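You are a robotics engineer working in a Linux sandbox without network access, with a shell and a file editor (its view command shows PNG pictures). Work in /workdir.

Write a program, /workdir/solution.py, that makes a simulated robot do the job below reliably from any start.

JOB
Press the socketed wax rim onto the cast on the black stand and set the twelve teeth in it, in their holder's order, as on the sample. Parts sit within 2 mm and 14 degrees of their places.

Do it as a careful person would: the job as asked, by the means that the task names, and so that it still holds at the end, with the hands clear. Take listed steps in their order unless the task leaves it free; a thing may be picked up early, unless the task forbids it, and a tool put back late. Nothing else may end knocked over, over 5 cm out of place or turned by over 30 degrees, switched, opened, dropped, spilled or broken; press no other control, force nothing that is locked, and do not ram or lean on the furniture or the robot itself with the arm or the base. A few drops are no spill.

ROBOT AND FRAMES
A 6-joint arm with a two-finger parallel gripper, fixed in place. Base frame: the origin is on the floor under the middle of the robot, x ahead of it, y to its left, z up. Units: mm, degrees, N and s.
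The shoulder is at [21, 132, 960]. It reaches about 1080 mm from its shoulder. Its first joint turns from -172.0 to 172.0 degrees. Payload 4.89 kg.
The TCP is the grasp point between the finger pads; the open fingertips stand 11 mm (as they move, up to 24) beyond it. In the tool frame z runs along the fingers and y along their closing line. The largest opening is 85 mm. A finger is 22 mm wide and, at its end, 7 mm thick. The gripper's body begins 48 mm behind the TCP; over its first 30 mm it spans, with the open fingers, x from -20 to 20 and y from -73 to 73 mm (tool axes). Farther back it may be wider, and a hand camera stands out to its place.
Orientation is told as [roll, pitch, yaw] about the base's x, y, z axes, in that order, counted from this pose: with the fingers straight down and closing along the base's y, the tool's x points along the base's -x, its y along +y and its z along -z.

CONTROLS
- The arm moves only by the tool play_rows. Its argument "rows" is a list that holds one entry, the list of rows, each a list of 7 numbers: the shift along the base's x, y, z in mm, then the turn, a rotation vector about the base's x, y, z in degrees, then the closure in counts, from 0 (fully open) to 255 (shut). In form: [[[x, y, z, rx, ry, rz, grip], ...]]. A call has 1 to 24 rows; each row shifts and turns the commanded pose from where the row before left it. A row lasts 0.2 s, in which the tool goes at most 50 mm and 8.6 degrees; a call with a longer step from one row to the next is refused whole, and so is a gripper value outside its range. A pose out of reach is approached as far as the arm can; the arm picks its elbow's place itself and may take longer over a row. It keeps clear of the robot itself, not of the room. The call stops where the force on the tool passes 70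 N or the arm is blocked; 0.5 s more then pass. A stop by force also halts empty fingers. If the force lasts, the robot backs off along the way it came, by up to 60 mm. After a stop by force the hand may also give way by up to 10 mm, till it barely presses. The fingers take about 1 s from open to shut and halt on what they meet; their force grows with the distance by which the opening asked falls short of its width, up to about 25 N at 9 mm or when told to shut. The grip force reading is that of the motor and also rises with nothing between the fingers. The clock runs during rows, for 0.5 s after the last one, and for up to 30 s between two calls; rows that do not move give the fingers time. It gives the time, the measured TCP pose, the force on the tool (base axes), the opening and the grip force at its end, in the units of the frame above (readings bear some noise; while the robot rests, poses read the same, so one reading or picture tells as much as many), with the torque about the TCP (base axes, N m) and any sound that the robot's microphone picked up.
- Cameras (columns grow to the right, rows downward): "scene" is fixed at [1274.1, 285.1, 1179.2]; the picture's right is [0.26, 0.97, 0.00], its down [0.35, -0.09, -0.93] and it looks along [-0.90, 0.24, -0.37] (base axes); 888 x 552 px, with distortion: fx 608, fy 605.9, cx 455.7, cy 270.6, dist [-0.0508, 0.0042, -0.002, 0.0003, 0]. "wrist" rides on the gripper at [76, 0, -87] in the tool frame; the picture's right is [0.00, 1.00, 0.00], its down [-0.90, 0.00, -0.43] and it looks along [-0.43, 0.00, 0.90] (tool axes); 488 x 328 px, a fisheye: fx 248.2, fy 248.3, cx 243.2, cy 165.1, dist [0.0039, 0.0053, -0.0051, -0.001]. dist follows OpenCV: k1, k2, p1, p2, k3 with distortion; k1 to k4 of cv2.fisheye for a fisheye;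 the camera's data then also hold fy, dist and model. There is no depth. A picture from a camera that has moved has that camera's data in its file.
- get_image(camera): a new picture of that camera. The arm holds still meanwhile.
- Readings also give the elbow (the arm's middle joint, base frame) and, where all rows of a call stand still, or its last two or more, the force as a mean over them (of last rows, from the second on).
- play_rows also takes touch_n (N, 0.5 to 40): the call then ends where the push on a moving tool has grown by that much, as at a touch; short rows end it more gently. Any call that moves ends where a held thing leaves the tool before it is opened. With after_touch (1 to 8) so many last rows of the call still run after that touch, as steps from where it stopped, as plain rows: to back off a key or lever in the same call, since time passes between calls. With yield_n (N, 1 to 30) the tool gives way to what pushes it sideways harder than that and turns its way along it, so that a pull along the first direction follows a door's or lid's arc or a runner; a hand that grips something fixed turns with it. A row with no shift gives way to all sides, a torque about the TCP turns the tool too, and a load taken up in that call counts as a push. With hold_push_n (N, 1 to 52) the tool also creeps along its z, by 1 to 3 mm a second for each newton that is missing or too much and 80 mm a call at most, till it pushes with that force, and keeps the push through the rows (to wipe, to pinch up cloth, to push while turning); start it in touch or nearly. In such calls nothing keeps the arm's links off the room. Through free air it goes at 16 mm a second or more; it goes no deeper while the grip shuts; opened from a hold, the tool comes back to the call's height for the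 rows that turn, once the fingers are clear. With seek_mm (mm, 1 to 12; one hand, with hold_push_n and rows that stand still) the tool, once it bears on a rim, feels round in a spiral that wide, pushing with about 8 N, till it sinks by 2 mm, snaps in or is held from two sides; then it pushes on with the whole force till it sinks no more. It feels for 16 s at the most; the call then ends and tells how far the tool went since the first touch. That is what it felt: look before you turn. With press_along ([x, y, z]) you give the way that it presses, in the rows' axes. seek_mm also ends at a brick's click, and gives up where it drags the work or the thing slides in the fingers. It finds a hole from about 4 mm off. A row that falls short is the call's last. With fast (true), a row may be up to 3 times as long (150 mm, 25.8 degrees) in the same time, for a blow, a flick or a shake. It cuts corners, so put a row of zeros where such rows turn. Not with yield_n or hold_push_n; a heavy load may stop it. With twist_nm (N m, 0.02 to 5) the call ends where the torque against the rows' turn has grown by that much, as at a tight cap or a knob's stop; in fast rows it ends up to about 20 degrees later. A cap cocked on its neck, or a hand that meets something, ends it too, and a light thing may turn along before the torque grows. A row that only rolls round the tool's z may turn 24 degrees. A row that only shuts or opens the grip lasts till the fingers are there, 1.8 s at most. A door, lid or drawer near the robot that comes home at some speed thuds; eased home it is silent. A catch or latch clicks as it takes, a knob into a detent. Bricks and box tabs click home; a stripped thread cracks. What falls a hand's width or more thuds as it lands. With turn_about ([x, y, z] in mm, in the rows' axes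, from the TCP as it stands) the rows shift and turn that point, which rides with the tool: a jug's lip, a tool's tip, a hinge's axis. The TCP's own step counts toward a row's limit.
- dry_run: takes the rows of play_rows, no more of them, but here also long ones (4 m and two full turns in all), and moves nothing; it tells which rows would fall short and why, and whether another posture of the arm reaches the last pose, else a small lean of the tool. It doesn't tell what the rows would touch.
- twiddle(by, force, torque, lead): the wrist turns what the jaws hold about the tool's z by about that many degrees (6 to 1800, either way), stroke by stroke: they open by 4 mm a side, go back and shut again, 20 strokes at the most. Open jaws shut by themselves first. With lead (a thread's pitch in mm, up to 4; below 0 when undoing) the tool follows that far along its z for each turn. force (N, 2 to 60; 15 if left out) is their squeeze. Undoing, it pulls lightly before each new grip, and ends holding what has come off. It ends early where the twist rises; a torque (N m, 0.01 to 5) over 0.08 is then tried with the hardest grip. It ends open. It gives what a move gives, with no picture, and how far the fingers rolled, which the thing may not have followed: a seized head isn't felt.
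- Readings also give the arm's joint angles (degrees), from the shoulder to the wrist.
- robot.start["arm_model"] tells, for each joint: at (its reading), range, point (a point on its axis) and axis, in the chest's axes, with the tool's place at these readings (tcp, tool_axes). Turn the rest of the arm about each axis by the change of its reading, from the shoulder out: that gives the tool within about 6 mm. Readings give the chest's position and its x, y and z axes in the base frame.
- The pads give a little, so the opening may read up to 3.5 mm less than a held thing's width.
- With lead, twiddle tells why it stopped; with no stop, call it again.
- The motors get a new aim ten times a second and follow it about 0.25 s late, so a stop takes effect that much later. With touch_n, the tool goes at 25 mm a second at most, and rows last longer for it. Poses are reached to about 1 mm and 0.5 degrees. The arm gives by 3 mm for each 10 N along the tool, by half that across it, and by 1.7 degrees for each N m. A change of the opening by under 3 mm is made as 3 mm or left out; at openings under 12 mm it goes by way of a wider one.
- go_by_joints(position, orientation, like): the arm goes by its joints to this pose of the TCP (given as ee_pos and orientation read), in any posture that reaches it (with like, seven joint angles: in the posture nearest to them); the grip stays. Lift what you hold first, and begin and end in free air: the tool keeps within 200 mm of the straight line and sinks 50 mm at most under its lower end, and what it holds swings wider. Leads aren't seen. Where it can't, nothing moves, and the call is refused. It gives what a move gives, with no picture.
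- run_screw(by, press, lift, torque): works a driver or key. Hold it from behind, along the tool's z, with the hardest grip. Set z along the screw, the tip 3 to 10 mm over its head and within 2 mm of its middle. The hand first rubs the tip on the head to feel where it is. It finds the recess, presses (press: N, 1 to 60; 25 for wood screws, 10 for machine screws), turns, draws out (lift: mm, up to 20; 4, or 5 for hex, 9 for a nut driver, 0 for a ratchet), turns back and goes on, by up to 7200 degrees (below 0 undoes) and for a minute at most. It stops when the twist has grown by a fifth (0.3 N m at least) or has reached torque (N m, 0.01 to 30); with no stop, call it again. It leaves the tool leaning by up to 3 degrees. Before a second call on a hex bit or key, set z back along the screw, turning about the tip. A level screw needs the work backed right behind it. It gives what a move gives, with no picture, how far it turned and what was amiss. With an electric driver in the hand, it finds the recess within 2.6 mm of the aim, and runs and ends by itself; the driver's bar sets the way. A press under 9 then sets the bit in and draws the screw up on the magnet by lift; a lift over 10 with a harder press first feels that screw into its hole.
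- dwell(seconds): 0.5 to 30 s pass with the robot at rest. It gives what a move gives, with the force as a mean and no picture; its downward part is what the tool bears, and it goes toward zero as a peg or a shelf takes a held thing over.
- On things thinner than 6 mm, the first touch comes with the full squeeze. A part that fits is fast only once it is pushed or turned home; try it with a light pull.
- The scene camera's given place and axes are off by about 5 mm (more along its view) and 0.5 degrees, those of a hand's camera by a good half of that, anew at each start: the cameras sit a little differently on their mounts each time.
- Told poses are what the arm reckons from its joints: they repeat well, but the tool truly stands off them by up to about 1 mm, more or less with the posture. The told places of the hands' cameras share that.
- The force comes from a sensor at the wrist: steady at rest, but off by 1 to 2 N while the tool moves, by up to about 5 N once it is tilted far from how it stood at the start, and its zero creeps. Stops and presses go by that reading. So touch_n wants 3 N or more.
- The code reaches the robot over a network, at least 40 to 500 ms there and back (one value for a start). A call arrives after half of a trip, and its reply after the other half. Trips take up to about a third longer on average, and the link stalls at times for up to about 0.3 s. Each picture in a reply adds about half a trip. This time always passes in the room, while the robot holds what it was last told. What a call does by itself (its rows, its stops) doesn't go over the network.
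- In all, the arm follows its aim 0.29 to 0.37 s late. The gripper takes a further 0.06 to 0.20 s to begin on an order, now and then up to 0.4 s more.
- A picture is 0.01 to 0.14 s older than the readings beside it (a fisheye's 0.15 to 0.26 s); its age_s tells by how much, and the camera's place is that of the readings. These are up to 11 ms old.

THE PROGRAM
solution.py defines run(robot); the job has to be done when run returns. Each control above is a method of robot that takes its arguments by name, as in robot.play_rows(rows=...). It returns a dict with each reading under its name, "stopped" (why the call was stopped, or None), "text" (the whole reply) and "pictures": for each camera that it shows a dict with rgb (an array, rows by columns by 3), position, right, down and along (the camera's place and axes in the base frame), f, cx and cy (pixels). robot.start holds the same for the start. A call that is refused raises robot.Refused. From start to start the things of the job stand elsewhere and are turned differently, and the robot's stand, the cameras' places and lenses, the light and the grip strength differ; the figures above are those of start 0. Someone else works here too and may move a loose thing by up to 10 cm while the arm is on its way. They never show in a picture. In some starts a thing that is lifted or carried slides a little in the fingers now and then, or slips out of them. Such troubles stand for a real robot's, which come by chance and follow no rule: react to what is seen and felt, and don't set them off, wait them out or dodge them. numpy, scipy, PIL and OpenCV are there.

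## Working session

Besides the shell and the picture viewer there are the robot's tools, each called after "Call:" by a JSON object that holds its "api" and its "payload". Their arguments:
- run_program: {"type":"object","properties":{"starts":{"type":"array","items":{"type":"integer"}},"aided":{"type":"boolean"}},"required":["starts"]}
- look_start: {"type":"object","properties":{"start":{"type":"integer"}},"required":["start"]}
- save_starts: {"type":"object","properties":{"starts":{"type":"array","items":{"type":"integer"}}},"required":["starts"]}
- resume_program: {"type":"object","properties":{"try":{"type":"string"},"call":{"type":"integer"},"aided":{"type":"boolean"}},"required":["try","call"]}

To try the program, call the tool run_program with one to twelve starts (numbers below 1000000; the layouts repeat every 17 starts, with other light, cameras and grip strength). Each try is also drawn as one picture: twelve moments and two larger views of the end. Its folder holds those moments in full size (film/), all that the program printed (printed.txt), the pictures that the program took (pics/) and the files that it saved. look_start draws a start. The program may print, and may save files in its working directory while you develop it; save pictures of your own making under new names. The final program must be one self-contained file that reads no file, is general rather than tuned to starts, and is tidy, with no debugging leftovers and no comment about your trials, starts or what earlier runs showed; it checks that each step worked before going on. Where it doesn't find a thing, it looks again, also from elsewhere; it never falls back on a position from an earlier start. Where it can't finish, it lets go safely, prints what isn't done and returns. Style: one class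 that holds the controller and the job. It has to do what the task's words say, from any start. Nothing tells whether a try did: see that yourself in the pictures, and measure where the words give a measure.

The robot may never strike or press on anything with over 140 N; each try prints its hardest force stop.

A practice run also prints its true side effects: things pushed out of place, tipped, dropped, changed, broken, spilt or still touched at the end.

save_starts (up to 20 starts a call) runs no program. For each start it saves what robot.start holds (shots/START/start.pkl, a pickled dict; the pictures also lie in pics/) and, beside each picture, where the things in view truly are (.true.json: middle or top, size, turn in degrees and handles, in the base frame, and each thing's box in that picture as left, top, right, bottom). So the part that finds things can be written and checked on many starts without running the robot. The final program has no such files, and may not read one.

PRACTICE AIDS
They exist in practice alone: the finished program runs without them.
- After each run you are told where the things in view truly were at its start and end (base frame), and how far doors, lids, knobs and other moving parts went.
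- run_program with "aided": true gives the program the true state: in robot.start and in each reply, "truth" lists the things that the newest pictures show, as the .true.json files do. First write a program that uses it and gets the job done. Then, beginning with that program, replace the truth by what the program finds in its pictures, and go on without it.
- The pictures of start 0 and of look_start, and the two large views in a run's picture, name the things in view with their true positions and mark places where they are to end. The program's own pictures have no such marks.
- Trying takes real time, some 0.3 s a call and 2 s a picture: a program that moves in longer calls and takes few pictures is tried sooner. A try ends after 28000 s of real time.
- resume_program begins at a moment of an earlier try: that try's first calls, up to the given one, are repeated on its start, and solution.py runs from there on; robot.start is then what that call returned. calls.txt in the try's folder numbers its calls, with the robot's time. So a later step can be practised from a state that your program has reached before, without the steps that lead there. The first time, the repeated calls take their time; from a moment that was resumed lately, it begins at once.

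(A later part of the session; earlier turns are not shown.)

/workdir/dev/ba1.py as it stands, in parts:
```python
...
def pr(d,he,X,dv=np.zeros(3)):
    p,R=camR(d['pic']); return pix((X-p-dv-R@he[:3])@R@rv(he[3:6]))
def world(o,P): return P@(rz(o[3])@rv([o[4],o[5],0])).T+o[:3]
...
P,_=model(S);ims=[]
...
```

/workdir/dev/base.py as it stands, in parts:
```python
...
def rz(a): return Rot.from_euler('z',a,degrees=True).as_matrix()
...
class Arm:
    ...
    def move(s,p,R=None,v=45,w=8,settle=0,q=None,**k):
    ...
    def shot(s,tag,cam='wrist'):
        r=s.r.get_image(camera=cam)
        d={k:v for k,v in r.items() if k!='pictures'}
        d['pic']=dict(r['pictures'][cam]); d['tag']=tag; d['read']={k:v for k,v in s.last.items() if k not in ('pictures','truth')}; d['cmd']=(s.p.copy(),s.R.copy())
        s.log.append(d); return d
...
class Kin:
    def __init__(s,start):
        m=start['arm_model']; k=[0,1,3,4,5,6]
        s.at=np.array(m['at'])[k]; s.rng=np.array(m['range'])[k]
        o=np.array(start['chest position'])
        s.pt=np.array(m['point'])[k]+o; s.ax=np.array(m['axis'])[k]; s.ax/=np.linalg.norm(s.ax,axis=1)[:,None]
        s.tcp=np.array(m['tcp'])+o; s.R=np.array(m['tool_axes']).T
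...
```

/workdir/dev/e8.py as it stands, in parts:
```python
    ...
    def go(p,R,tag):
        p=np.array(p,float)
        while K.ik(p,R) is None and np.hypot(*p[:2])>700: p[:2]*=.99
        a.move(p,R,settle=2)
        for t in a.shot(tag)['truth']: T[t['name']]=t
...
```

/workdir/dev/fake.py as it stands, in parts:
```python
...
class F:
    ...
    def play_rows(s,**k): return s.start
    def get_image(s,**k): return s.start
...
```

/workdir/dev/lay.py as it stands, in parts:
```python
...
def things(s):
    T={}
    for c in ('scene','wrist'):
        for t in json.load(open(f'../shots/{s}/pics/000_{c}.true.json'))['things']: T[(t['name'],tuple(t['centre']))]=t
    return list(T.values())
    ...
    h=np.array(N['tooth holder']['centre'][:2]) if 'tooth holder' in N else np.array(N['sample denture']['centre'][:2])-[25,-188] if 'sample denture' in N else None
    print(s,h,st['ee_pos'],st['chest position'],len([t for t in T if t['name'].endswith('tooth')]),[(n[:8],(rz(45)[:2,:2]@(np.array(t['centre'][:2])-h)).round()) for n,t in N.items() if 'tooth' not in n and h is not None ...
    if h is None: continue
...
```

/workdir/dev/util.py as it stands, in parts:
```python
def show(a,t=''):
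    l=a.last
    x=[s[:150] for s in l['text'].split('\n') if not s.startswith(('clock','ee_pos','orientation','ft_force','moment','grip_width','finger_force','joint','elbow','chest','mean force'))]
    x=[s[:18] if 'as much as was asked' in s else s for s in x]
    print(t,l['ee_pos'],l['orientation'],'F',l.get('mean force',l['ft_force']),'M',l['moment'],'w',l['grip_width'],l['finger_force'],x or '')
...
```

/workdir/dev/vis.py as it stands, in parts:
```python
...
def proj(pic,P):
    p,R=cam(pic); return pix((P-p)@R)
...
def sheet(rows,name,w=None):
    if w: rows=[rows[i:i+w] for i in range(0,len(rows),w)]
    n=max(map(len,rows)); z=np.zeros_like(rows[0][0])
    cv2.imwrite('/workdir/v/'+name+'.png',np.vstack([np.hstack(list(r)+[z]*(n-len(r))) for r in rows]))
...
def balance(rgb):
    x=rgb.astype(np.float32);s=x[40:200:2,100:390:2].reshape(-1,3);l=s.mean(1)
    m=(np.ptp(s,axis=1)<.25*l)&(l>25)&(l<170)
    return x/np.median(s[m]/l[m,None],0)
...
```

View /workdir/v/a.png

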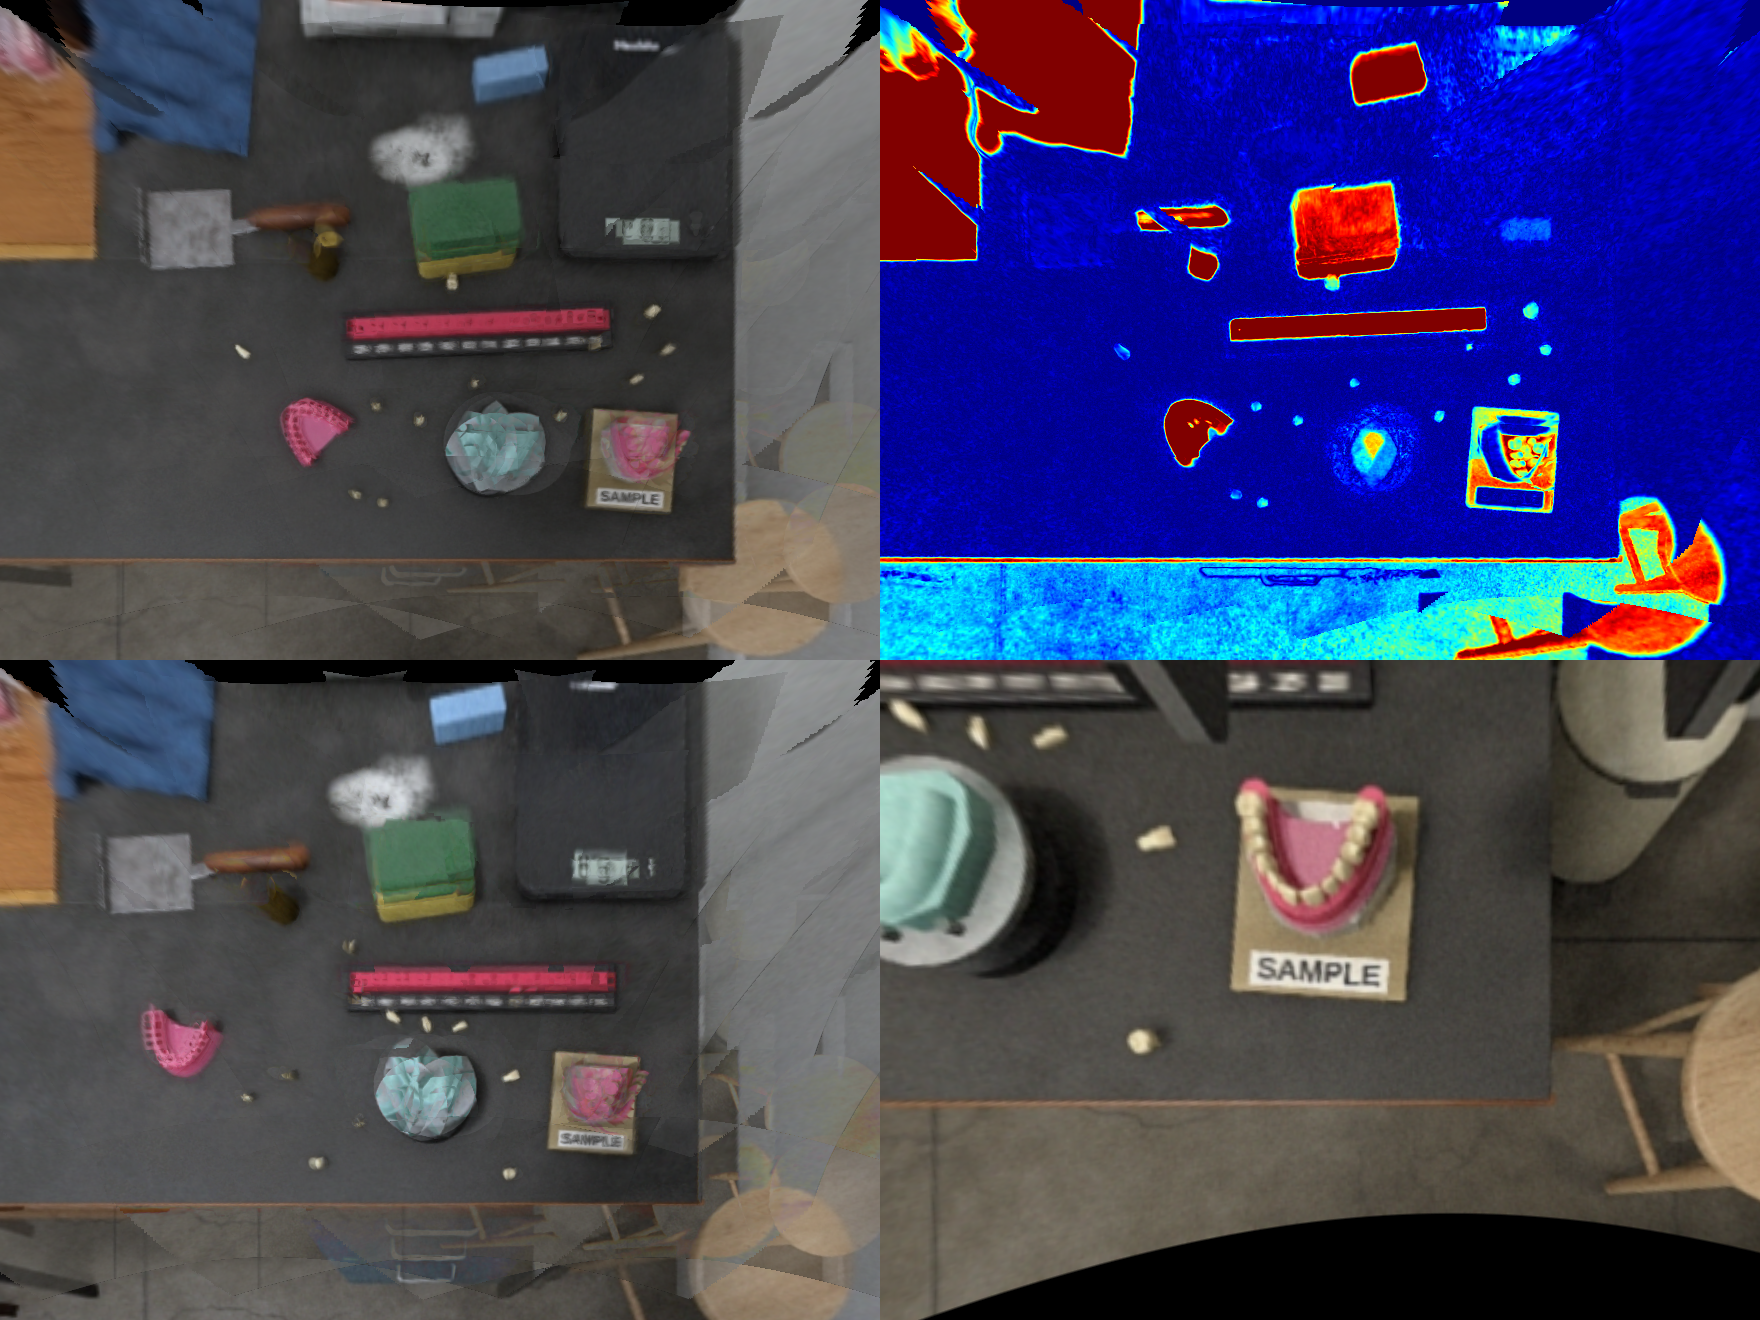

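```bash
cd /workdir/dev && cat > o2.py <<'EOF'
from vis import *
rows=[]
for s,i in ((18,7),(20,4),(25,7),(27,7),(28,4)):
    L=pickle.load(open(f'../runs/014_start{s}/log.pkl','rb'))
    x=balance(L[i]['pic']['rgb']).astype(np.float32)[:260]
    b=cv2.GaussianBlur(x,(0,0),.8);R,G,B=b.transpose(2,0,1);l=b.mean(2)+10
    cm=lambda a,k:cv2.applyColorMap((a*k).clip(0,255).astype(np.uint8),cv2.COLORMAP_JET)
    rows.append([x[...,::-1].clip(0,255).astype(np.uint8),cm((np.minimum(R,G)-B)/l,255/.6),cm((R-G)/l,255/1.6),cm((np.minimum(G,B)-R)/l,255/.4)])
    print([(d['pic']['rgb'][100,240]/balance(d['pic']['rgb'])[100,240]).round(2) for d in L[:8]])
sheet(rows,'a')
EOF
python o2.py
```

```text
[array([1.06, 1.02, 0.92], dtype=float32), array([1.07, 1.02, 0.92], dtype=float32), array([1.06, 1.02, 0.92], dtype=float32), array([1.07, 1.02, 0.92], dtype=float32), array([1.06, 1.02, 0.92], dtype=float32), array([1.06, 1.02, 0.92], dtype=float32), array([1.07, 1.02, 0.92], dtype=float32), array([1.07, 1.02, 0.92], dtype=float32)]
[array([1.09, 1.04, 0.88], dtype=float32), array([1.07, 1.03, 0.9 ], dtype=float32), array([1.03, 1.03, 0.95], dtype=float32), array([1.03, 1.03, 0.95], dtype=float32), array([1.03, 1.03, 0.95], dtype=float32), array([1.03, 1.03, 0.95], dtype=float32), array([1.03, 1.03, 0.95], dtype=float32), array([1.03, 1.03, 0.95], dtype=float32)]
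[array([1.05, 1.03, 0.92], dtype=float32), array([1.06, 1.02, 0.92], dtype=float32), array([1.06, 1.02, 0.92], dtype=float32), array([1.06, 1.02, 0.92], dtype=float32), array([1.05, 1.02, 0.93], dtype=float32), array([1.06, 1.02, 0.92], dtype=float32), array([1.06, 1.02, 0.92], dtype=float32), array([1.06, 1.02, 0.92], dtype=float32)]
[array([1.05, 1.02, 0.93], dtype=float32), array([1.06, 1.02, 0.92], dtype=float32), array([1.05, 1.01, 0.94], dtype=float32), array([1.05, 1.01, 0.94], dtype=float32), array([1.05, 1.01, 0.94], dtype=float32), array([1.05, 1.01, 0.93], dtype=float32), array([1.05, 1.02, 0.94], dtype=float32), array([1.05, 1.01, 0.94], dtype=float32)]
[array([1.09, 1.02, 0.9 ], dtype=float32), array([1.04, 1.01, 0.95], dtype=float32), array([1.03, 1.01, 0.96], dtype=float32), array([1.04, 1.01, 0.96], dtype=float32), array([1.03, 1.01, 0.96], dtype=float32), array([1.03, 1.01, 0.96], dtype=float32), array([1.03, 1.01, 0.96], dtype=float32), array([1.03, 1.01, 0.96], dtype=float32)]
```

View /workdir/v/a.png

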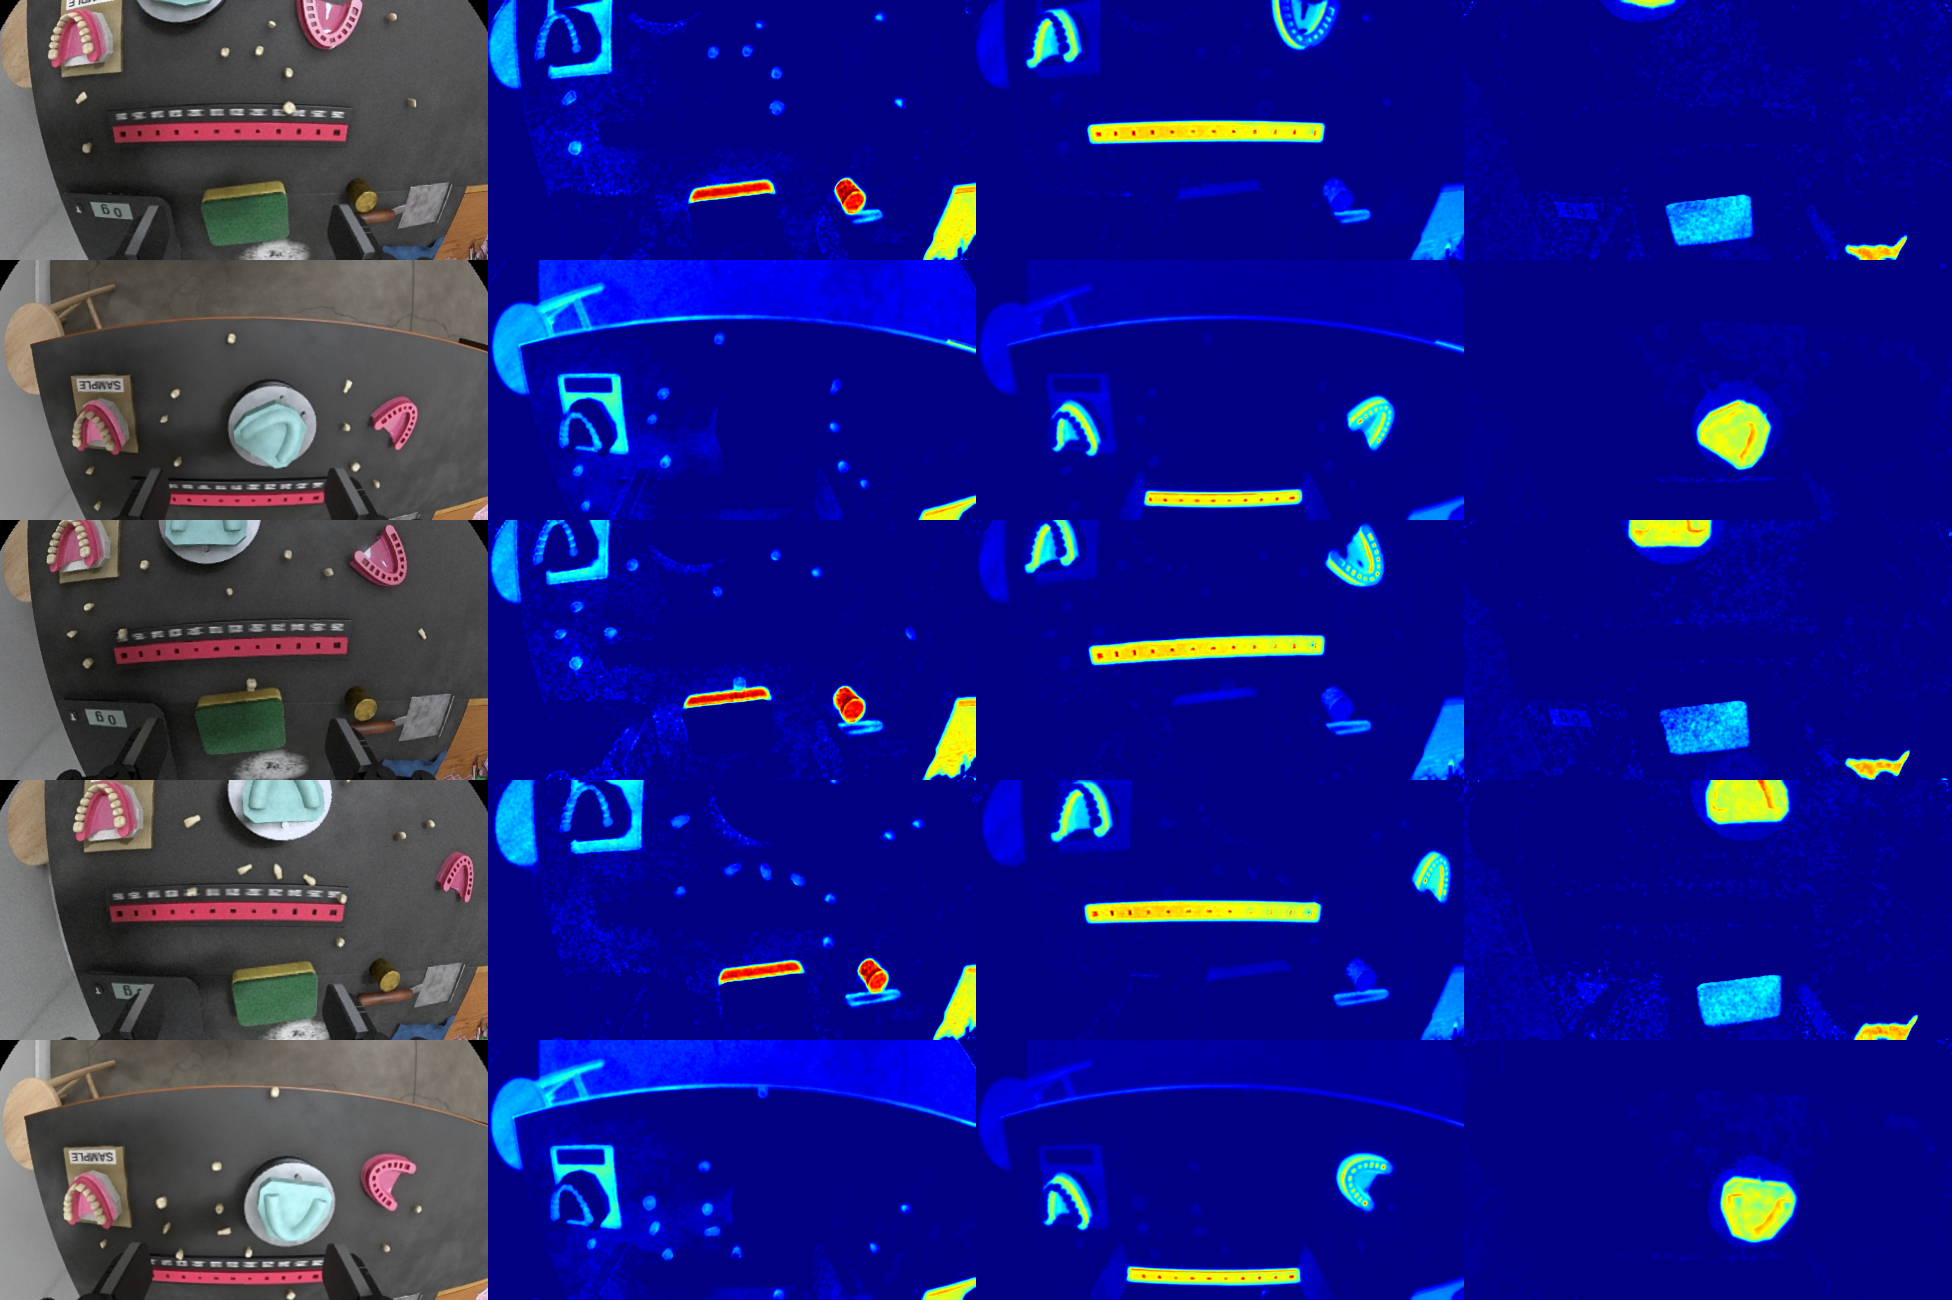

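```bash
cd /workdir/dev && cat > ba4.py <<'EOF'
exec(open('ba1.py').read().split("for d,e in zip(V,dv): \n")[0])
g=np.arange(-36,36,.1);u,v=np.meshgrid(g,-g)
O=np.array([cv2.remap(np.log(d['pic']['rgb'].astype(np.float32)+10),pr(d,he,world(o,np.stack([u,v+S[0,1]-12.1,0*u],-1)),e).astype(np.float32),None,2) for d,e in zip(V,dv)])
G=np.mean([np.minimum(np.hypot(*np.gradient(x.mean(2))),.04) for x in O],0)
im=(np.exp(O.mean(0))-10).clip(0,255).astype(np.uint8)[...,::-1].copy();gi=cv2.cvtColor((G/.04*255).astype(np.uint8),cv2.COLOR_GRAY2BGR)
a,b=25.41,58.62
def at(P): return cv2.remap(G.astype(np.float32),np.stack([P[...,0]*10+360,360-P[...,1]*10],-1).astype(np.float32)[None],None,1)[0]
s=np.arange(4.6,7.5,.05)
for t in np.arange(-1.35,1.36,.15):
    c=np.array([a*np.sin(t),-24+b-b*np.cos(t)]);n=np.array([np.sin(t)/a,-np.cos(t)/b]);n/=np.linalg.norm(n)
    print(round(t,2),c.round(1),[round(float(s[np.argmax(at(c+k*s[:,None]*n))]),2) for k in (1,-1)])
for k in (1,-1):
    print([round(float(s[np.argmax(at(np.array([24.7*k,21])+s[:,None]*[k*np.cos(w),np.sin(w)]))]),2) for w in np.radians(np.arange(0,181,22.5))])
sheet([[im,gi]],'a')
for s in (18,20,27,28):
    L=pickle.load(open(f'../runs/014_start{s}/log.pkl','rb'))
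    h=[t for d in L for t in d['truth'] if 'holder' in t['name']][0]
    u,v=np.meshgrid(np.arange(-160,160,.25),np.arange(-50,50,.25))
    x=cv2.remap(L[7]['pic']['rgb'],proj(L[7]['pic'],np.stack([u,v,0*u+7],-1)@rz(-45).T+h['centre']).astype(np.float32),None,1).astype(float)
    f=x[...,0]-x[...,1];r=cv2.minAreaRect(np.c_[u[f>f.max()/2],v[f>f.max()/2]].astype(np.float32));p=np.median(x[:,300:900,1],1)
    print(r,v[60+np.argmin(np.gradient(p)[60:130]),0],v[290+np.argmax(np.gradient(p)[290:330]),0])
EOF
python ba4.py | tail -33
```

```text
0.313 [418.32 688.64 795.57 -56.87  -0.01   0.01] [ 4.16 -1.92  3.03  0.06  0.18 -0.1 ]
0.322 [320.62 624.86 795.6  -56.86  -0.01   0.01] [ 4.14 -1.91  3.03  0.07  0.19 -0.11]
[[ 23.45 140.49  79.93   7.61   6.49]
 [ 21.41 131.41  74.27   4.2    6.28]
 [ 19.06 124.19  69.05   4.21   6.27]
 [ 15.68 116.92  60.89   4.42   5.27]
 [ 11.22 110.46  48.17   4.04   3.44]
 [  4.68 105.35  24.59   5.67   4.09]]
-1.35 [-24.8  21.8] [5.65, 5.55]
-1.2 [-23.7  13.4] [6.0, 5.85]
-1.05 [-22.    5.5] [6.0, 6.0]
-0.9 [-19.9  -1.8] [6.0, 5.95]
-0.75 [-17.3  -8.3] [5.85, 5.8]
-0.6 [-14.3 -13.8] [5.85, 5.85]
-0.45 [-11.1 -18.2] [5.85, 5.95]
-0.3 [ -7.5 -21.4] [6.0, 5.8]
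-0.15 [ -3.8 -23.3] [5.9, 5.85]
-0.0 [ -0. -24.] [6.1, 6.0]
0.15 [  3.8 -23.3] [5.85, 5.8]
0.3 [  7.5 -21.4] [5.9, 5.85]
0.45 [ 11.1 -18.2] [5.9, 5.75]
0.6 [ 14.3 -13.8] [5.75, 5.85]
0.75 [17.3 -8.3] [5.85, 5.75]
0.9 [19.9 -1.8] [5.95, 5.8]
1.05 [22.   5.5] [5.9, 5.75]
1.2 [23.7 13.4] [6.0, 5.95]
1.35 [24.8 21.8] [5.45, 5.6]
[5.6, 5.5, 5.2, 5.0, 5.3, 5.4, 5.4, 5.55, 6.0]
[5.7, 5.7, 5.35, 5.2, 5.4, 5.4, 5.65, 5.45, 6.0]
((-2.5009536743164062, 4.498398780822754), (249.50875854492188, 19.060678482055664), 0.1465362012386322) -24.25 22.5
((-1.52587890625e-05, 9.374998092651367), (248.49996948242188, 19.249996185302734), 0.0) -19.25 26.75
((0.5083389282226562, 3.907996654510498), (249.5017547607422, 19.068880081176758), 0.0962953269481659) -24.5 22.5
((4.624969482421875, 1.4999990463256836), (257.74993896484375, 19.499996185302734), -0.0) -20.5 22.75
```

View /workdir/v/a.png

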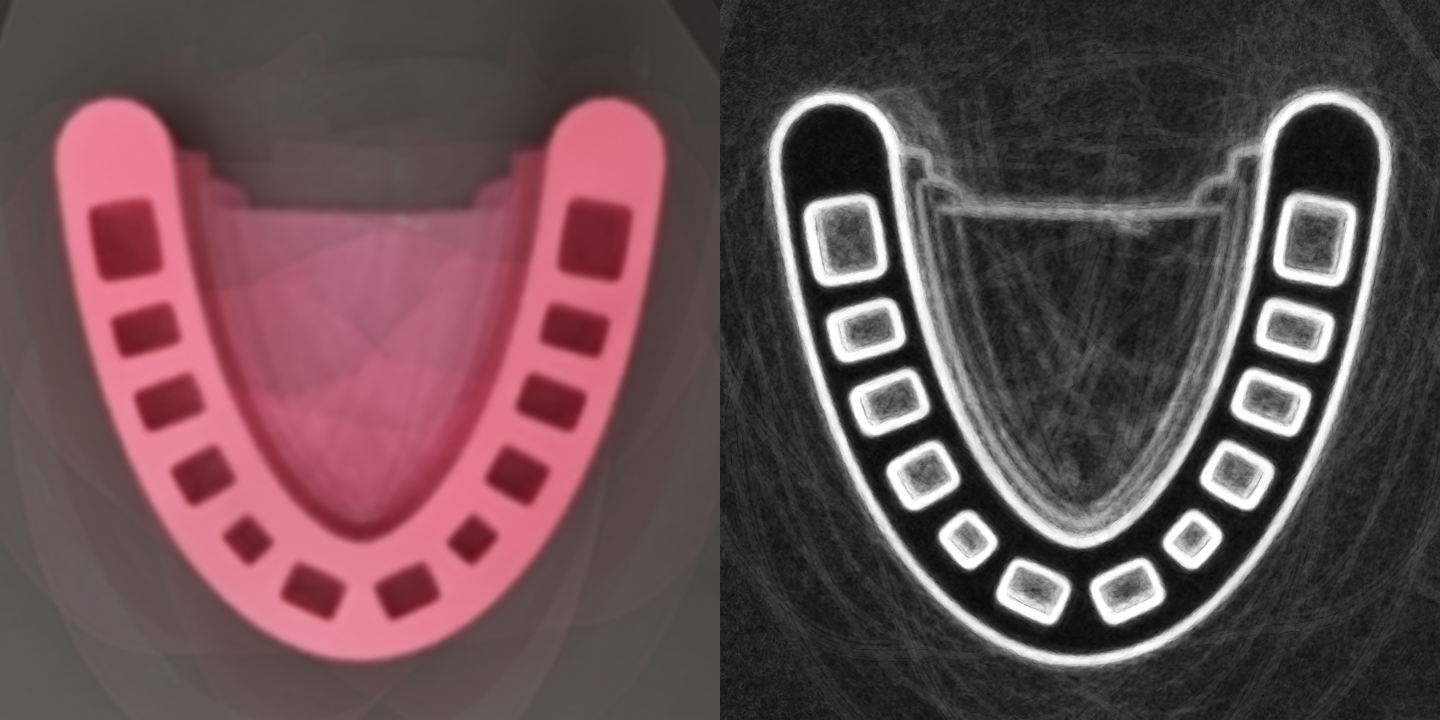

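```bash
cd /workdir && cat > dev/main.py <<'EOF'
"""Press a socketed wax rim onto its cast and set the twelve teeth in it.

Poses are 4 x 4 matrices in the base frame, in mm and degrees. Things are
measured by fitting their outlines to pictures of the wrist camera, and all
motions are checked against a height map of the bench.
"""
from functools import lru_cache
from itertools import combinations, product
from types import SimpleNamespace

import cv2
import numpy as np
from numpy.linalg import inv, norm
from scipy.spatial.transform import Rotation

BENCH_HEIGHT = 780.0   # first guess, measured once the cast is found
TIP = 24.3             # nearly shut fingertips beyond the TCP
OPEN = 85.0
MAP = 600              # half the side of the height map, one cell a mm
MARGINS = (1, 2, 5)    # sideways room tried when a pose is planned
UP = np.array([0.0, 0.0, 1.0])

# Rim: origin on its top face, the front of the arch toward -y.
RIM_HEIGHT = 15.7
SEAT_HEIGHT = 65.5
SOCKET_DEPTH = 4.8
HALF_ARCH = [  # kind, x, y, direction of the arch, length, width
    ("molar", 23.45, 12.10, 79.8, 7.7, 6.6),
    ("premolar", 21.41, 3.03, 74.4, 4.3, 6.4),
    ("premolar", 19.06, -4.20, 69.0, 4.3, 6.4),
    ("canine", 15.68, -11.47, 61.0, 4.5, 5.4),
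    ("narrow incisor", 11.22, -17.93, 48.4, 4.1, 3.5),
    ("wide incisor", 4.68, -23.04, 24.3, 5.8, 4.2),
]
SOCKETS = HALF_ARCH + [(k, -x, y, -a, l, w) for k, x, y, a, l, w in HALF_ARCH[::-1]]
NUMBERS = (16, 15, 14, 13, 12, 11, 21, 22, 23, 24, 25, 26)

# Teeth: origin under the peg, x along the arch. Each has the half sizes of
# its peg, then heights, half lengths and half widths of rings of its crown.
TEETH = {
    "molar": ((3.7, 3.1),
              (4.5, 5.5, 6.9, 8.3, 9.4, 10.5, 11.4, 12.4),
              (3.9, 4.64, 4.99, 5.24, 5.23, 5.08, 4.5, 3.4),
              (4.26, 4.84, 5.21, 5.42, 5.3, 5.16, 4.5, 3.4)),
    "premolar": ((2.05, 3.03),
                 (4.4, 5.2, 6.0, 7.8, 9.3, 10.7, 11.8, 12.9),
                 (2.5, 2.9, 3.19, 3.5, 3.52, 3.47, 2.8, 1.5),
                 (3.7, 4.05, 4.31, 4.6, 4.63, 4.4, 3.8, 3.0)),
    "canine": ((2.19, 2.57),
               (4.6, 6.1, 8.2, 10.3, 12.0, 13.7, 14.9, 15.5),
               (2.81, 3.55, 3.91, 3.81, 3.41, 2.24, 1.0, 0.3),
               (3.06, 3.74, 3.98, 3.59, 2.92, 1.94, 0.9, 0.3)),
    "narrow incisor": ((1.97, 1.66),
                       (4.35, 5.7, 7.4, 9.2, 10.7, 12.1, 13.2, 13.7),
                       (2.25, 2.8, 3.14, 3.29, 3.32, 3.28, 3.1, 2.6),
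                       (1.98, 2.89, 2.8, 2.41, 1.97, 1.45, 0.85, 0.4)),
    "wide incisor": ((2.76, 2.0),
                     (4.4, 5.9, 7.9, 9.9, 11.7, 13.3, 14.5, 15.1),
                     (3.11, 3.63, 4.07, 4.25, 4.32, 4.3, 4.03, 3.5),
                     (2.54, 3.26, 3.09, 2.66, 2.18, 1.59, 1.02, 0.4)),
}

# How far a fit may move a thing: spreads of its shift and of its turn.
FREE = (3, 3, 3, 10, 10, 10)
LEVEL = (5, 5, 5, 0.05, 0.05, 10)
SLIDING = (3, 3, 0.02, 0.05, 0.05, 4)


# ---------------------------------------------------------------- geometry

def frame(at=(0, 0, 0), yaw=0, pitch=0, roll=0):
    pose = np.eye(4)
    pose[:3, :3] = Rotation.from_euler("xyz", (roll, pitch, yaw), degrees=True).as_matrix()
    pose[:3, 3] = at
    return pose


def moved(pose, shift=(0, 0, 0), turn=None, about=None):
    """The pose turned (rotation vector) about a point, then shifted."""
    new = pose.copy()
    if turn is not None:
        about = pose[:3, 3] if about is None else about
        matrix = Rotation.from_rotvec(turn, degrees=True).as_matrix()
        new[:3, :3] = matrix @ pose[:3, :3]
        new[:3, 3] = about + matrix @ (pose[:3, 3] - about)
    new[:3, 3] += shift
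    return new


def place(pose, points):
    return np.asarray(points, float) @ pose[:3, :3].T + pose[:3, 3]


def turn_between(a, b):
    return Rotation.from_matrix(b[:3, :3] @ a[:3, :3].T).as_rotvec(degrees=True)


def swing(a, b):
    """The shortest turn that takes direction a to direction b."""
    axis = np.cross(a, b)
    return unit(axis) * np.degrees(np.arctan2(norm(axis), a @ b))


def unit(vectors):
    return vectors / (norm(vectors, axis=-1, keepdims=True) + 1e-12)


def heading(vector):
    return np.degrees(np.arctan2(vector[1], vector[0]))


def wrap(angle):
    return (angle + 180) % 360 - 180


def tilt(pose):
    return norm(swing(UP, pose[:3, 2]))


def tooth_angle(a, b):
    """The angle between two poses of a tooth, whose front is like its back."""
    return min(norm(turn_between(a, b)), norm(turn_between(a @ HALF_TURN, b)))


DOWN = frame(pitch=180)
HALF_TURN = frame(yaw=180)


# ------------------------------------------------------------------ shapes

def arch(angles):
    """Points on the middle line of the rim's wall, and outward normals."""
    sin, cos = np.sin(angles), np.cos(angles)
    return (np.c_[25.41 * sin, 34.62 - 58.62 * cos, 0 * sin],
            unit(np.c_[sin / 25.41, -cos / 58.62, 0 * sin]))


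def socket_pose(index):
    """A seated tooth in the rim's frame; x points to the tooth set before."""
    _, x, y, direction, _, _ = SOCKETS[index]
    return frame((x, y, -SOCKET_DEPTH), direction)


def ring(z, a, b, power=2.0):
    angles = np.linspace(0, 2 * np.pi, 32, endpoint=False)
    cos, sin = np.cos(angles), np.sin(angles)
    radius = (abs(cos) ** power + abs(sin) ** power) ** (-1 / power)
    return np.c_[a * cos * radius, b * sin * radius, z + 0 * cos]


@lru_cache(None)
def rim_edges():
    """Points on the edges of the rim's top face, and normals off the face."""
    line, out = arch(np.linspace(-1.3, 1.3, 53))
    points, normals = [line + 5.9 * out, line - 5.9 * out], [out, -out]
    cap = ring(0, 1, 1)[:17]
    for side in (1, -1):
        points.append((24.6 * side, 20.4, 0) + 5.85 * cap)
        normals.append(cap)
    sides = np.array([(1, 0, 0), (0, 1, 0), (-1, 0, 0), (0, -1, 0)])
    for (_, x, y, direction, length, width), share in product(SOCKETS, (-0.5, 0, 0.5)):
        pose = frame((x, y, 0), direction)
        square = sides + share * np.roll(sides, 1, axis=0)
        points.append(place(pose, square * (length / 2, width / 2, 0)))
        normals.append(-sides @ pose[:3, :3].T)
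    return np.vstack(points), np.vstack(normals)


@lru_cache(None)
def solids(kind):
    """The corners of the convex parts of a thing."""
    if kind == "rim":
        top = rim_edges()[0]
        return [np.vstack([top, top * 1.08 - RIM_HEIGHT * UP])]
    if kind == "cast":
        half = [(24.78, 28.33), (32.85, 19.83), (32.71, 1.88), (18.82, -24.87), (0, -30.26)]
        block = np.array([(s * x, y, z) for x, y in half for s in (1, -1) for z in (36, 48.8)])
        line, out = arch(np.linspace(-1.2, 1.2, 17))
        ridge = np.stack([line + (0, 0.3, 49.8) + 6.8 * (np.cos(a) * out + np.sin(a) * UP)
                          for a in np.linspace(0, np.pi, 9)], axis=1)
        return [block] + [ridge[i:i + 3].reshape(-1, 3) for i in range(0, 16, 2)]
    (a, b), *rings = TEETH[kind]
    peg = np.vstack([ring(0, a, b, 7), ring(rings[0][0] + 0.3, a + 0.05, b + 0.05, 7)])
    return [peg, np.vstack([ring(*sizes, 2.9) for sizes in zip(*rings)])]


@lru_cache(None)
def corners(kind):
    return np.vstack(solids(kind))


def box(x, y, z, step):
    """Points over the faces of a box."""
    ticks = [np.linspace(a, b, int(np.ceil((b - a) / step)) + 1) for a, b in (x, y, z)]
    grid = np.stack(np.meshgrid(*ticks), -1).reshape(-1, 3)
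    return grid[((grid == grid[0]) | (grid == grid[-1])).any(1)]


@lru_cache(None)
def fingers(opening):
    """The parts of both fingers in the tool's frame."""
    tip = np.interp(opening, (0, 20, 52, 75, 85), (TIP, TIP, 21, 15, 11))
    y = opening / 2
    parts = [box((-11, 11), (y, y + 7.5), (tip - 38, tip), 2.8),
             box((-8, 8), (y + 7.5, y + 13.5), (tip - 40, tip - 6), 4),
             box((-15, 15), (y, y + 35), (tip - 66, tip - 40), 8)]
    return parts + [part * (1, -1, 1) for part in parts]


@lru_cache(None)
def hand(opening):
    """Points on the fingers, the gripper's body, the camera and the wrist."""
    return np.vstack(fingers(opening) + [
        box((-21, 21), (-76, 76), (-100, -42), 12),
        box((-56, 43), (-43, 43), (-125, -82), 12),
        box((60, 103), (-16, 16), (-122, -84), 9),
        box((-46, 46), (-46, 46), (-300, -125), 24)])


# ---------------------------------------------------------------- pictures

def sample(image, pixels, how=cv2.INTER_LINEAR):
    return cv2.remap(image, pixels.astype(np.float32), None, how,
                     borderMode=cv2.BORDER_REPLICATE)


def disc(radius):
    return cv2.getStructuringElement(cv2.MORPH_ELLIPSE, (2 * radius + 1,) * 2)


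def fill(image, pixels, value):
    """Paint the convex hull of the pixels."""
    hull = cv2.convexHull(np.round(16 * pixels).astype(np.int32))
    cv2.fillConvexPoly(image, hull, value, shift=4)


def patches(mask, least, most):
    """The pixels (column, row) of each connected patch within these sizes."""
    _, labels, stats, _ = cv2.connectedComponentsWithStats(mask.astype(np.uint8))
    return [np.argwhere(labels[y:y + h, x:x + w] == i)[:, ::-1] + (x, y)
            for i, (x, y, w, h, area) in enumerate(stats) if i and least <= area <= most]


def silhouette(parts, step):
    """Sample the outline of the union of convex sets of pixels.

    Gives for each sample the two corners that it lies between, how far
    along it lies, and its outward normal.
    """
    found, sides, first = [], [], 0
    for pixels in parts:
        a = cv2.convexHull(pixels.astype(np.float32), returnPoints=False)[:, 0]
        b = np.roll(a, -1)
        run = pixels[b] - pixels[a]
        normal = unit(run[:, ::-1] * (1, -1))
        ends = np.r_[0, np.cumsum(norm(run, axis=1))]
        along = np.arange(step / 2, ends[-1], step)
        k = np.searchsorted(ends, along) - 1
        share = ((along - ends[k]) / (ends[k + 1] - ends[k]))[:, None]
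        found.append((pixels[a[k]] + share * run[k],
                      a[k] + first, b[k] + first, share, normal[k]))
        sides.append((normal, (normal * pixels[a]).sum(1)))
        first += len(pixels)
    kept = []
    for i, (pixels, *columns) in enumerate(found):
        outside = np.ones(len(pixels), bool)
        for normal, offset in sides[:i] + sides[i + 1:]:
            outside &= (pixels @ normal.T - offset).max(1) > 0
        kept.append([column[outside] for column in columns])
    return [np.concatenate(column) for column in zip(*kept)]


def find_edges(image, pixels, normals, reach):
    """How far along each normal the image falls most steeply, and a weight."""
    steps = np.arange(-reach - 1, reach + 1.01, 0.25)
    profile = sample(image, pixels[:, None] + normals[:, None] * steps[:, None],
                     cv2.INTER_CUBIC)
    fall = profile[:, :-6] - profile[:, 6:]
    k = np.argmax(fall[:, 1:-1], axis=1) + 1
    before, peak, after = (fall[np.arange(len(k)), k + d] for d in (-1, 0, 1))
    fine = (before - after) / np.minimum(before - 2 * peak + after, -1e-6) / 8
    real = (peak >= before) & (peak >= after) & (peak > 4)
    return steps[k + 3] + np.clip(fine, -0.25, 0.25), real * np.clip(peak / 18, 0, 1)


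def best_shift(image, pixels, normals, reach):
    """The shift of an outline that puts it on the most contrast, and that."""
    ticks = np.arange(-reach, reach + 1)
    shifts = np.stack(np.meshgrid(ticks, ticks), -1).reshape(-1, 1, 2)
    fall = (sample(image, pixels + shifts - 1.5 * normals)
            - sample(image, pixels + shifts + 1.5 * normals))
    score = np.clip(fall, -30, 30).mean(1) - 0.1 * norm(shifts[:, 0], axis=1)
    return shifts[np.argmax(score), 0], score.max()


class DentureSetter:
    """The arm's controller, the perception and the job."""

    def __init__(self, robot):
        self.robot = robot
        self.state = robot.start
        self.opening = OPEN
        self.snapped = False
        self.base = np.add(self.state["chest position"], self.state["arm_model"]["point"][0])
        picture = self.state["pictures"]["wrist"]
        self.focal = np.array([picture["f"], picture["fy"]])
        self.centre = np.array([picture["cx"], picture["cy"]])
        self.lens = np.r_[np.asarray(picture["dist"])[::-1], 1]
        camera = frame(picture["position"])
        camera[:3, :3] = Rotation.from_matrix(
            np.c_[picture["right"], picture["down"], picture["along"]]).as_matrix()
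        self.eye = inv(self.tool) @ camera
        self.white = None
        self.bench = frame((0, 0, BENCH_HEIGHT))
        self.ground = np.full((2 * MAP, 2 * MAP), 120, np.float32)
        self.maps = [self.ground]
        self.cast = self.rim = self.held = self.hold = None
        self.rim_fast = False
        self.loose = []
        self.seated = {}

    # ------------------------------------------------------------ the arm

    @property
    def tool(self):
        return frame(self.state["ee_pos"], *self.state["orientation"][::-1]) @ DOWN

    def posture(self, pose):
        """The arm's spare reach, first and last joint and inner wrist joint."""
        wrist = pose[:3, 3] - 242 * pose[:3, 2] - self.base
        first = np.arctan2(wrist[1], wrist[0]) - np.arcsin(133.3 / max(norm(wrist[:2]), 134))
        out = np.array([np.cos(first), np.sin(first), 0])
        link = unit(out * pose[2, 2] - UP * (out @ pose[:3, 2]))
        joint = wrist + 100 * link
        return SimpleNamespace(spare=814 - np.hypot(joint @ out, joint[2]),
                               first=np.degrees(first), last=-heading(link @ pose[:3, :3]),
                               joint=joint + self.base)

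    def reaches(self, pose, lift=0):
        arm = self.posture(moved(pose, lift * UP))
        limit = 171 if pose[2, 2] < -0.97 else 160
        around = arm.joint + ring(0, 45, 45)
        return (arm.spare > 0 and abs(arm.last) < limit
                and self.above(around, self.maps[-1]).min() > 62)

    def between(self, a, b, step):
        """Poses from a to b, turning the way that the last joint allows."""
        leans = [swing(-UP, pose[:3, 2]) for pose in (a, b)]
        yaws = [heading(-moved(pose, turn=-lean)[:3, 0]) for pose, lean in zip((a, b), leans)]
        arm_a, arm_b = self.posture(a), self.posture(b)
        spin = arm_b.first - arm_b.last - arm_a.first + arm_a.last
        spin += wrap(yaws[1] - yaws[0] - spin)
        shift, lean = b[:3, 3] - a[:3, 3], leans[1] - leans[0]
        angle = np.hypot(spin, norm(lean)) + 0.4 * min(abs(spin), norm(lean))
        count = int(max(norm(shift) / step, angle / 8.3)) + 1
        return [moved(frame(a[:3, 3] + t * shift, yaws[0] + t * spin) @ DOWN,
                      turn=leans[0] + t * lean) for t in np.arange(1, count + 1) / count]

    def drawn_in(self, pose):
        """The pose, shifted toward the robot as far as its reach demands."""
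        inward = unit((self.base - pose[:3, 3]) * (1, 1, 0))
        for _ in range(3):
            pose = moved(pose, inward * max(0, -1 - self.posture(pose).spare))
        return pose

    def row(self, shift=(0, 0, 0), turn=(0, 0, 0)):
        closure = int(np.clip(round(255 - 3 * self.opening), 0, 255))
        return [*map(float, shift), *map(float, turn), closure]

    def rows(self, a, b, step):
        poses = [a] + [self.drawn_in(pose) for pose in self.between(a, b, step)]
        return [self.row(q[:3, 3] - p[:3, 3], turn_between(p, q))
                for p, q in zip(poses, poses[1:])]

    def play(self, rows, **options):
        """Run the rows; False if something stopped them."""
        for i in range(0, len(rows), 24):
            self.state = self.robot.play_rows(rows=[rows[i:i + 24]], **options)
            self.snapped |= any(line.startswith("heard") and "snap" in line
                                for line in self.state["text"].splitlines())
            if self.held:
                self.held.pose = self.tool @ self.hold
            if self.state["stopped"]:
                return False
        return True

    def glide(self, goal, step=20, **options):
        return self.play(self.rows(self.tool, goal, step) + [self.row()], **options)

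    def trim(self, goal):
        """Take out what the arm's coarse steps have left of a move."""
        for _ in range(3):
            if (abs(goal[:3, 3] - self.tool[:3, 3]).max() < 0.7
                    and norm(turn_between(self.tool, goal)) < 1):
                return
            self.glide(goal, touch_n=4)

    def rise(self, height):
        goal = moved(self.tool, height * UP)
        if not self.glide(goal, 6):
            self.glide(goal, 6)

    def feel_down(self, depth, step=1.0):
        """Go straight down; True if something was touched."""
        count = int(depth / step) + 1
        rows = [self.row(-depth / count * UP)] * count
        return not self.play(rows + [self.row()], touch_n=3)

    def jaws(self, opening):
        self.opening = opening
        self.play([self.row()])

    def travel(self, goal, opening=None):
        """Go up, over everything on the way, and down to the goal."""
        goal = self.drawn_in(goal)
        opening = self.opening if opening is None else opening
        for _ in range(3):
            here = self.tool
            floor = 50 if norm(goal[:2, 3] - here[:2, 3]) > 150 else 10
            floor = 62 if self.held and self.held is self.rim else floor
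            heights = np.maximum(self.maps[-1], floor)
            level = (20 if self.held else 10) + max(
                pose[2, 3] - self.room(pose, width, heights)
                for pose in [here] + self.between(here, goal, 10)
                for width in (self.opening, opening))
            a, b = (self.drawn_in(moved(pose, max(0, level - pose[2, 3]) * UP))
                    for pose in (here, goal))
            rows = self.rows(here, a, 25)
            self.opening = opening
            rows += [self.row()] + self.rows(a, b, 40) + [self.row()]
            self.play(rows + self.rows(b, goal, 25) + [self.row()])
            if norm(self.state["ft_force"]) > 15:
                break
            if norm(goal[:3, 3] - self.tool[:3, 3]) < 3 and norm(turn_between(self.tool, goal)) < 2:
                return
        raise RuntimeError("the arm did not get to its goal")

    # --------------------------------------------------------- the camera

    def look(self):
        """Take a picture, and work out its colour channels."""
        rgb = self.robot.get_image(camera="wrist")["pictures"]["wrist"]["rgb"]
        return self.develop(np.asarray(rgb, np.float32), self.tool, self.state["grip_width"])

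    def develop(self, rgb, pose, opening):
        middle = rgb[90:200:2, 120:370:2].reshape(-1, 3)
        light = middle.mean(1)
        grey = (np.ptp(middle, axis=1) < 0.35 * light) & (light > 15) & (light < 190)
        white = np.median(middle[grey] / light[grey, None], axis=0) if grey.any() else np.ones(3)
        rgb = (rgb / (white if self.white is None else self.white)).astype(np.float32)
        r, g, b = cv2.split(rgb)
        view = SimpleNamespace(pose=pose, opening=round(opening), white=white,
                               rim=0.6 * r + 0.4 * g, cast=2 * (g - r),
                               tooth=(r + g + b) / 3 + 2.5 * (np.minimum(r, g) - b))
        r, g, b = cv2.split(cv2.GaussianBlur(rgb, (0, 0), 0.8))
        view.light = (r + g + b) / 3 + 10
        view.yellow = (np.minimum(r, g) - b) / view.light
        view.red = (r - g) / view.light
        view.teal = (np.minimum(g, b) - r) / view.light
        view.colour = np.ptp([r, g, b], axis=0) / view.light
        return view

    def project(self, view, points):
        q = place(inv(view.pose @ self.eye), points)
        radius = norm(q[..., :2], axis=-1, keepdims=True) + 1e-9
        angle = np.minimum(np.arctan2(radius, q[..., 2:]), 1.4)
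        return q[..., :2] / radius * angle * np.polyval(self.lens, angle ** 2) * self.focal \
            + self.centre

    def rays(self, view, pixels):
        """The camera's place and the directions in which it sees the pixels."""
        camera = view.pose @ self.eye
        flat = (pixels - self.centre) / self.focal
        angle = radius = norm(flat, axis=-1, keepdims=True) + 1e-9
        for _ in range(3):
            angle = radius / np.polyval(self.lens, np.minimum(angle, 1.4) ** 2)
        local = np.concatenate([flat / radius * np.sin(angle), np.cos(angle)], -1)
        return camera[:3, 3], local @ camera[:3, :3].T

    def aim(self, point, yaw, lean, elevation, distance):
        """The tool pose, camera side leaning down, that looks at a point."""
        pose = frame(point, yaw, -lean) @ DOWN
        sight = frame(yaw=yaw, pitch=elevation)[:3, 0]
        return moved(pose, -distance * sight - pose[:3, :3] @ self.eye[:3, 3])

    def hidden(self, view, things=()):
        """A mask of the picture's border, the fingers and the given things."""
        mask = np.ones(view.light.shape, np.uint8)
        cv2.circle(mask, tuple(int(c) for c in self.centre), int(1.03 * self.focal[0]), 0, -1)
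        mask[[0, 1, -2, -1]] = mask[:, [0, 1, -2, -1]] = 1
        for thing in things:
            fill(mask, self.project(view, place(thing.pose, corners(thing.kind))), 1)
        mask = cv2.dilate(mask, disc(2))
        for part in fingers(view.opening + 3):
            fill(mask, self.project(view, place(view.pose, part)), 1)
        return mask

    def outline(self, kind, pose, view):
        """Points of a thing's outline, their pixels and their normals."""
        if kind == "rim":
            points, out = rim_edges()
            pixels = self.project(view, place(pose, points))
            along = self.project(view, place(pose, points + 0.1 * np.cross(out, UP))) - pixels
            return place(pose, points), pixels, unit(along[:, ::-1] * (1, -1))
        parts = [self.project(view, place(pose, part)) for part in solids(kind)]
        a, b, share, normals = silhouette(parts, 4 if kind == "cast" else 1.5)
        points = place(pose, corners(kind)[a] * (1 - share) + corners(kind)[b] * share)
        return points, self.project(view, points), normals

    def edges(self, thing, view, mask, reach, jump):
        """Match the visible outline to the picture.

        Gives the outline's points, the normals of the planes of sight through
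        their edges (scaled to pixels a mm), their misses and their weights.
        """
        points, pixels, normals = self.outline(thing.kind, thing.pose, view)
        seen = sample(mask, pixels[None], cv2.INTER_NEAREST)[0] == 0
        if thing.kind in TEETH and self.rim_fast:
            local = place(inv(self.rim.pose), points)
            middle = place(inv(self.rim.pose) @ thing.pose, 8 * UP)
            seen &= (local[:, 2] > 0.5) | (middle[2] < 0) | (norm(middle) > 40)
        if seen.sum() < 8:
            return None
        points, pixels, normals = points[seen], pixels[seen], normals[seen]
        image = getattr(view, thing.kind, view.tooth)
        shift = best_shift(image, pixels, normals, jump)[0] if jump else np.zeros(2)
        miss, weight = find_edges(image, pixels + shift, normals, reach)
        origin, sight = self.rays(view, pixels)
        along = self.rays(view, pixels + normals[:, ::-1] * (1, -1))[1]
        across = self.rays(view, pixels + normals)[1]
        planes = unit(np.cross(sight, along))
        planes /= ((planes * across).sum(1) * norm(points - origin, axis=1))[:, None]
        return points, planes, miss + normals @ shift, weight

    def fit(self, thing, views, spread, jump=0, axes=np.eye(3), calibrate=False):
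        """Fit a thing's pose, and if asked the camera's mount, to pictures.

        The spread holds in the given axes; jump is how many pixels off the
        outline may be at first. Gives the misfit, from 0 (perfect) to 1.
        """
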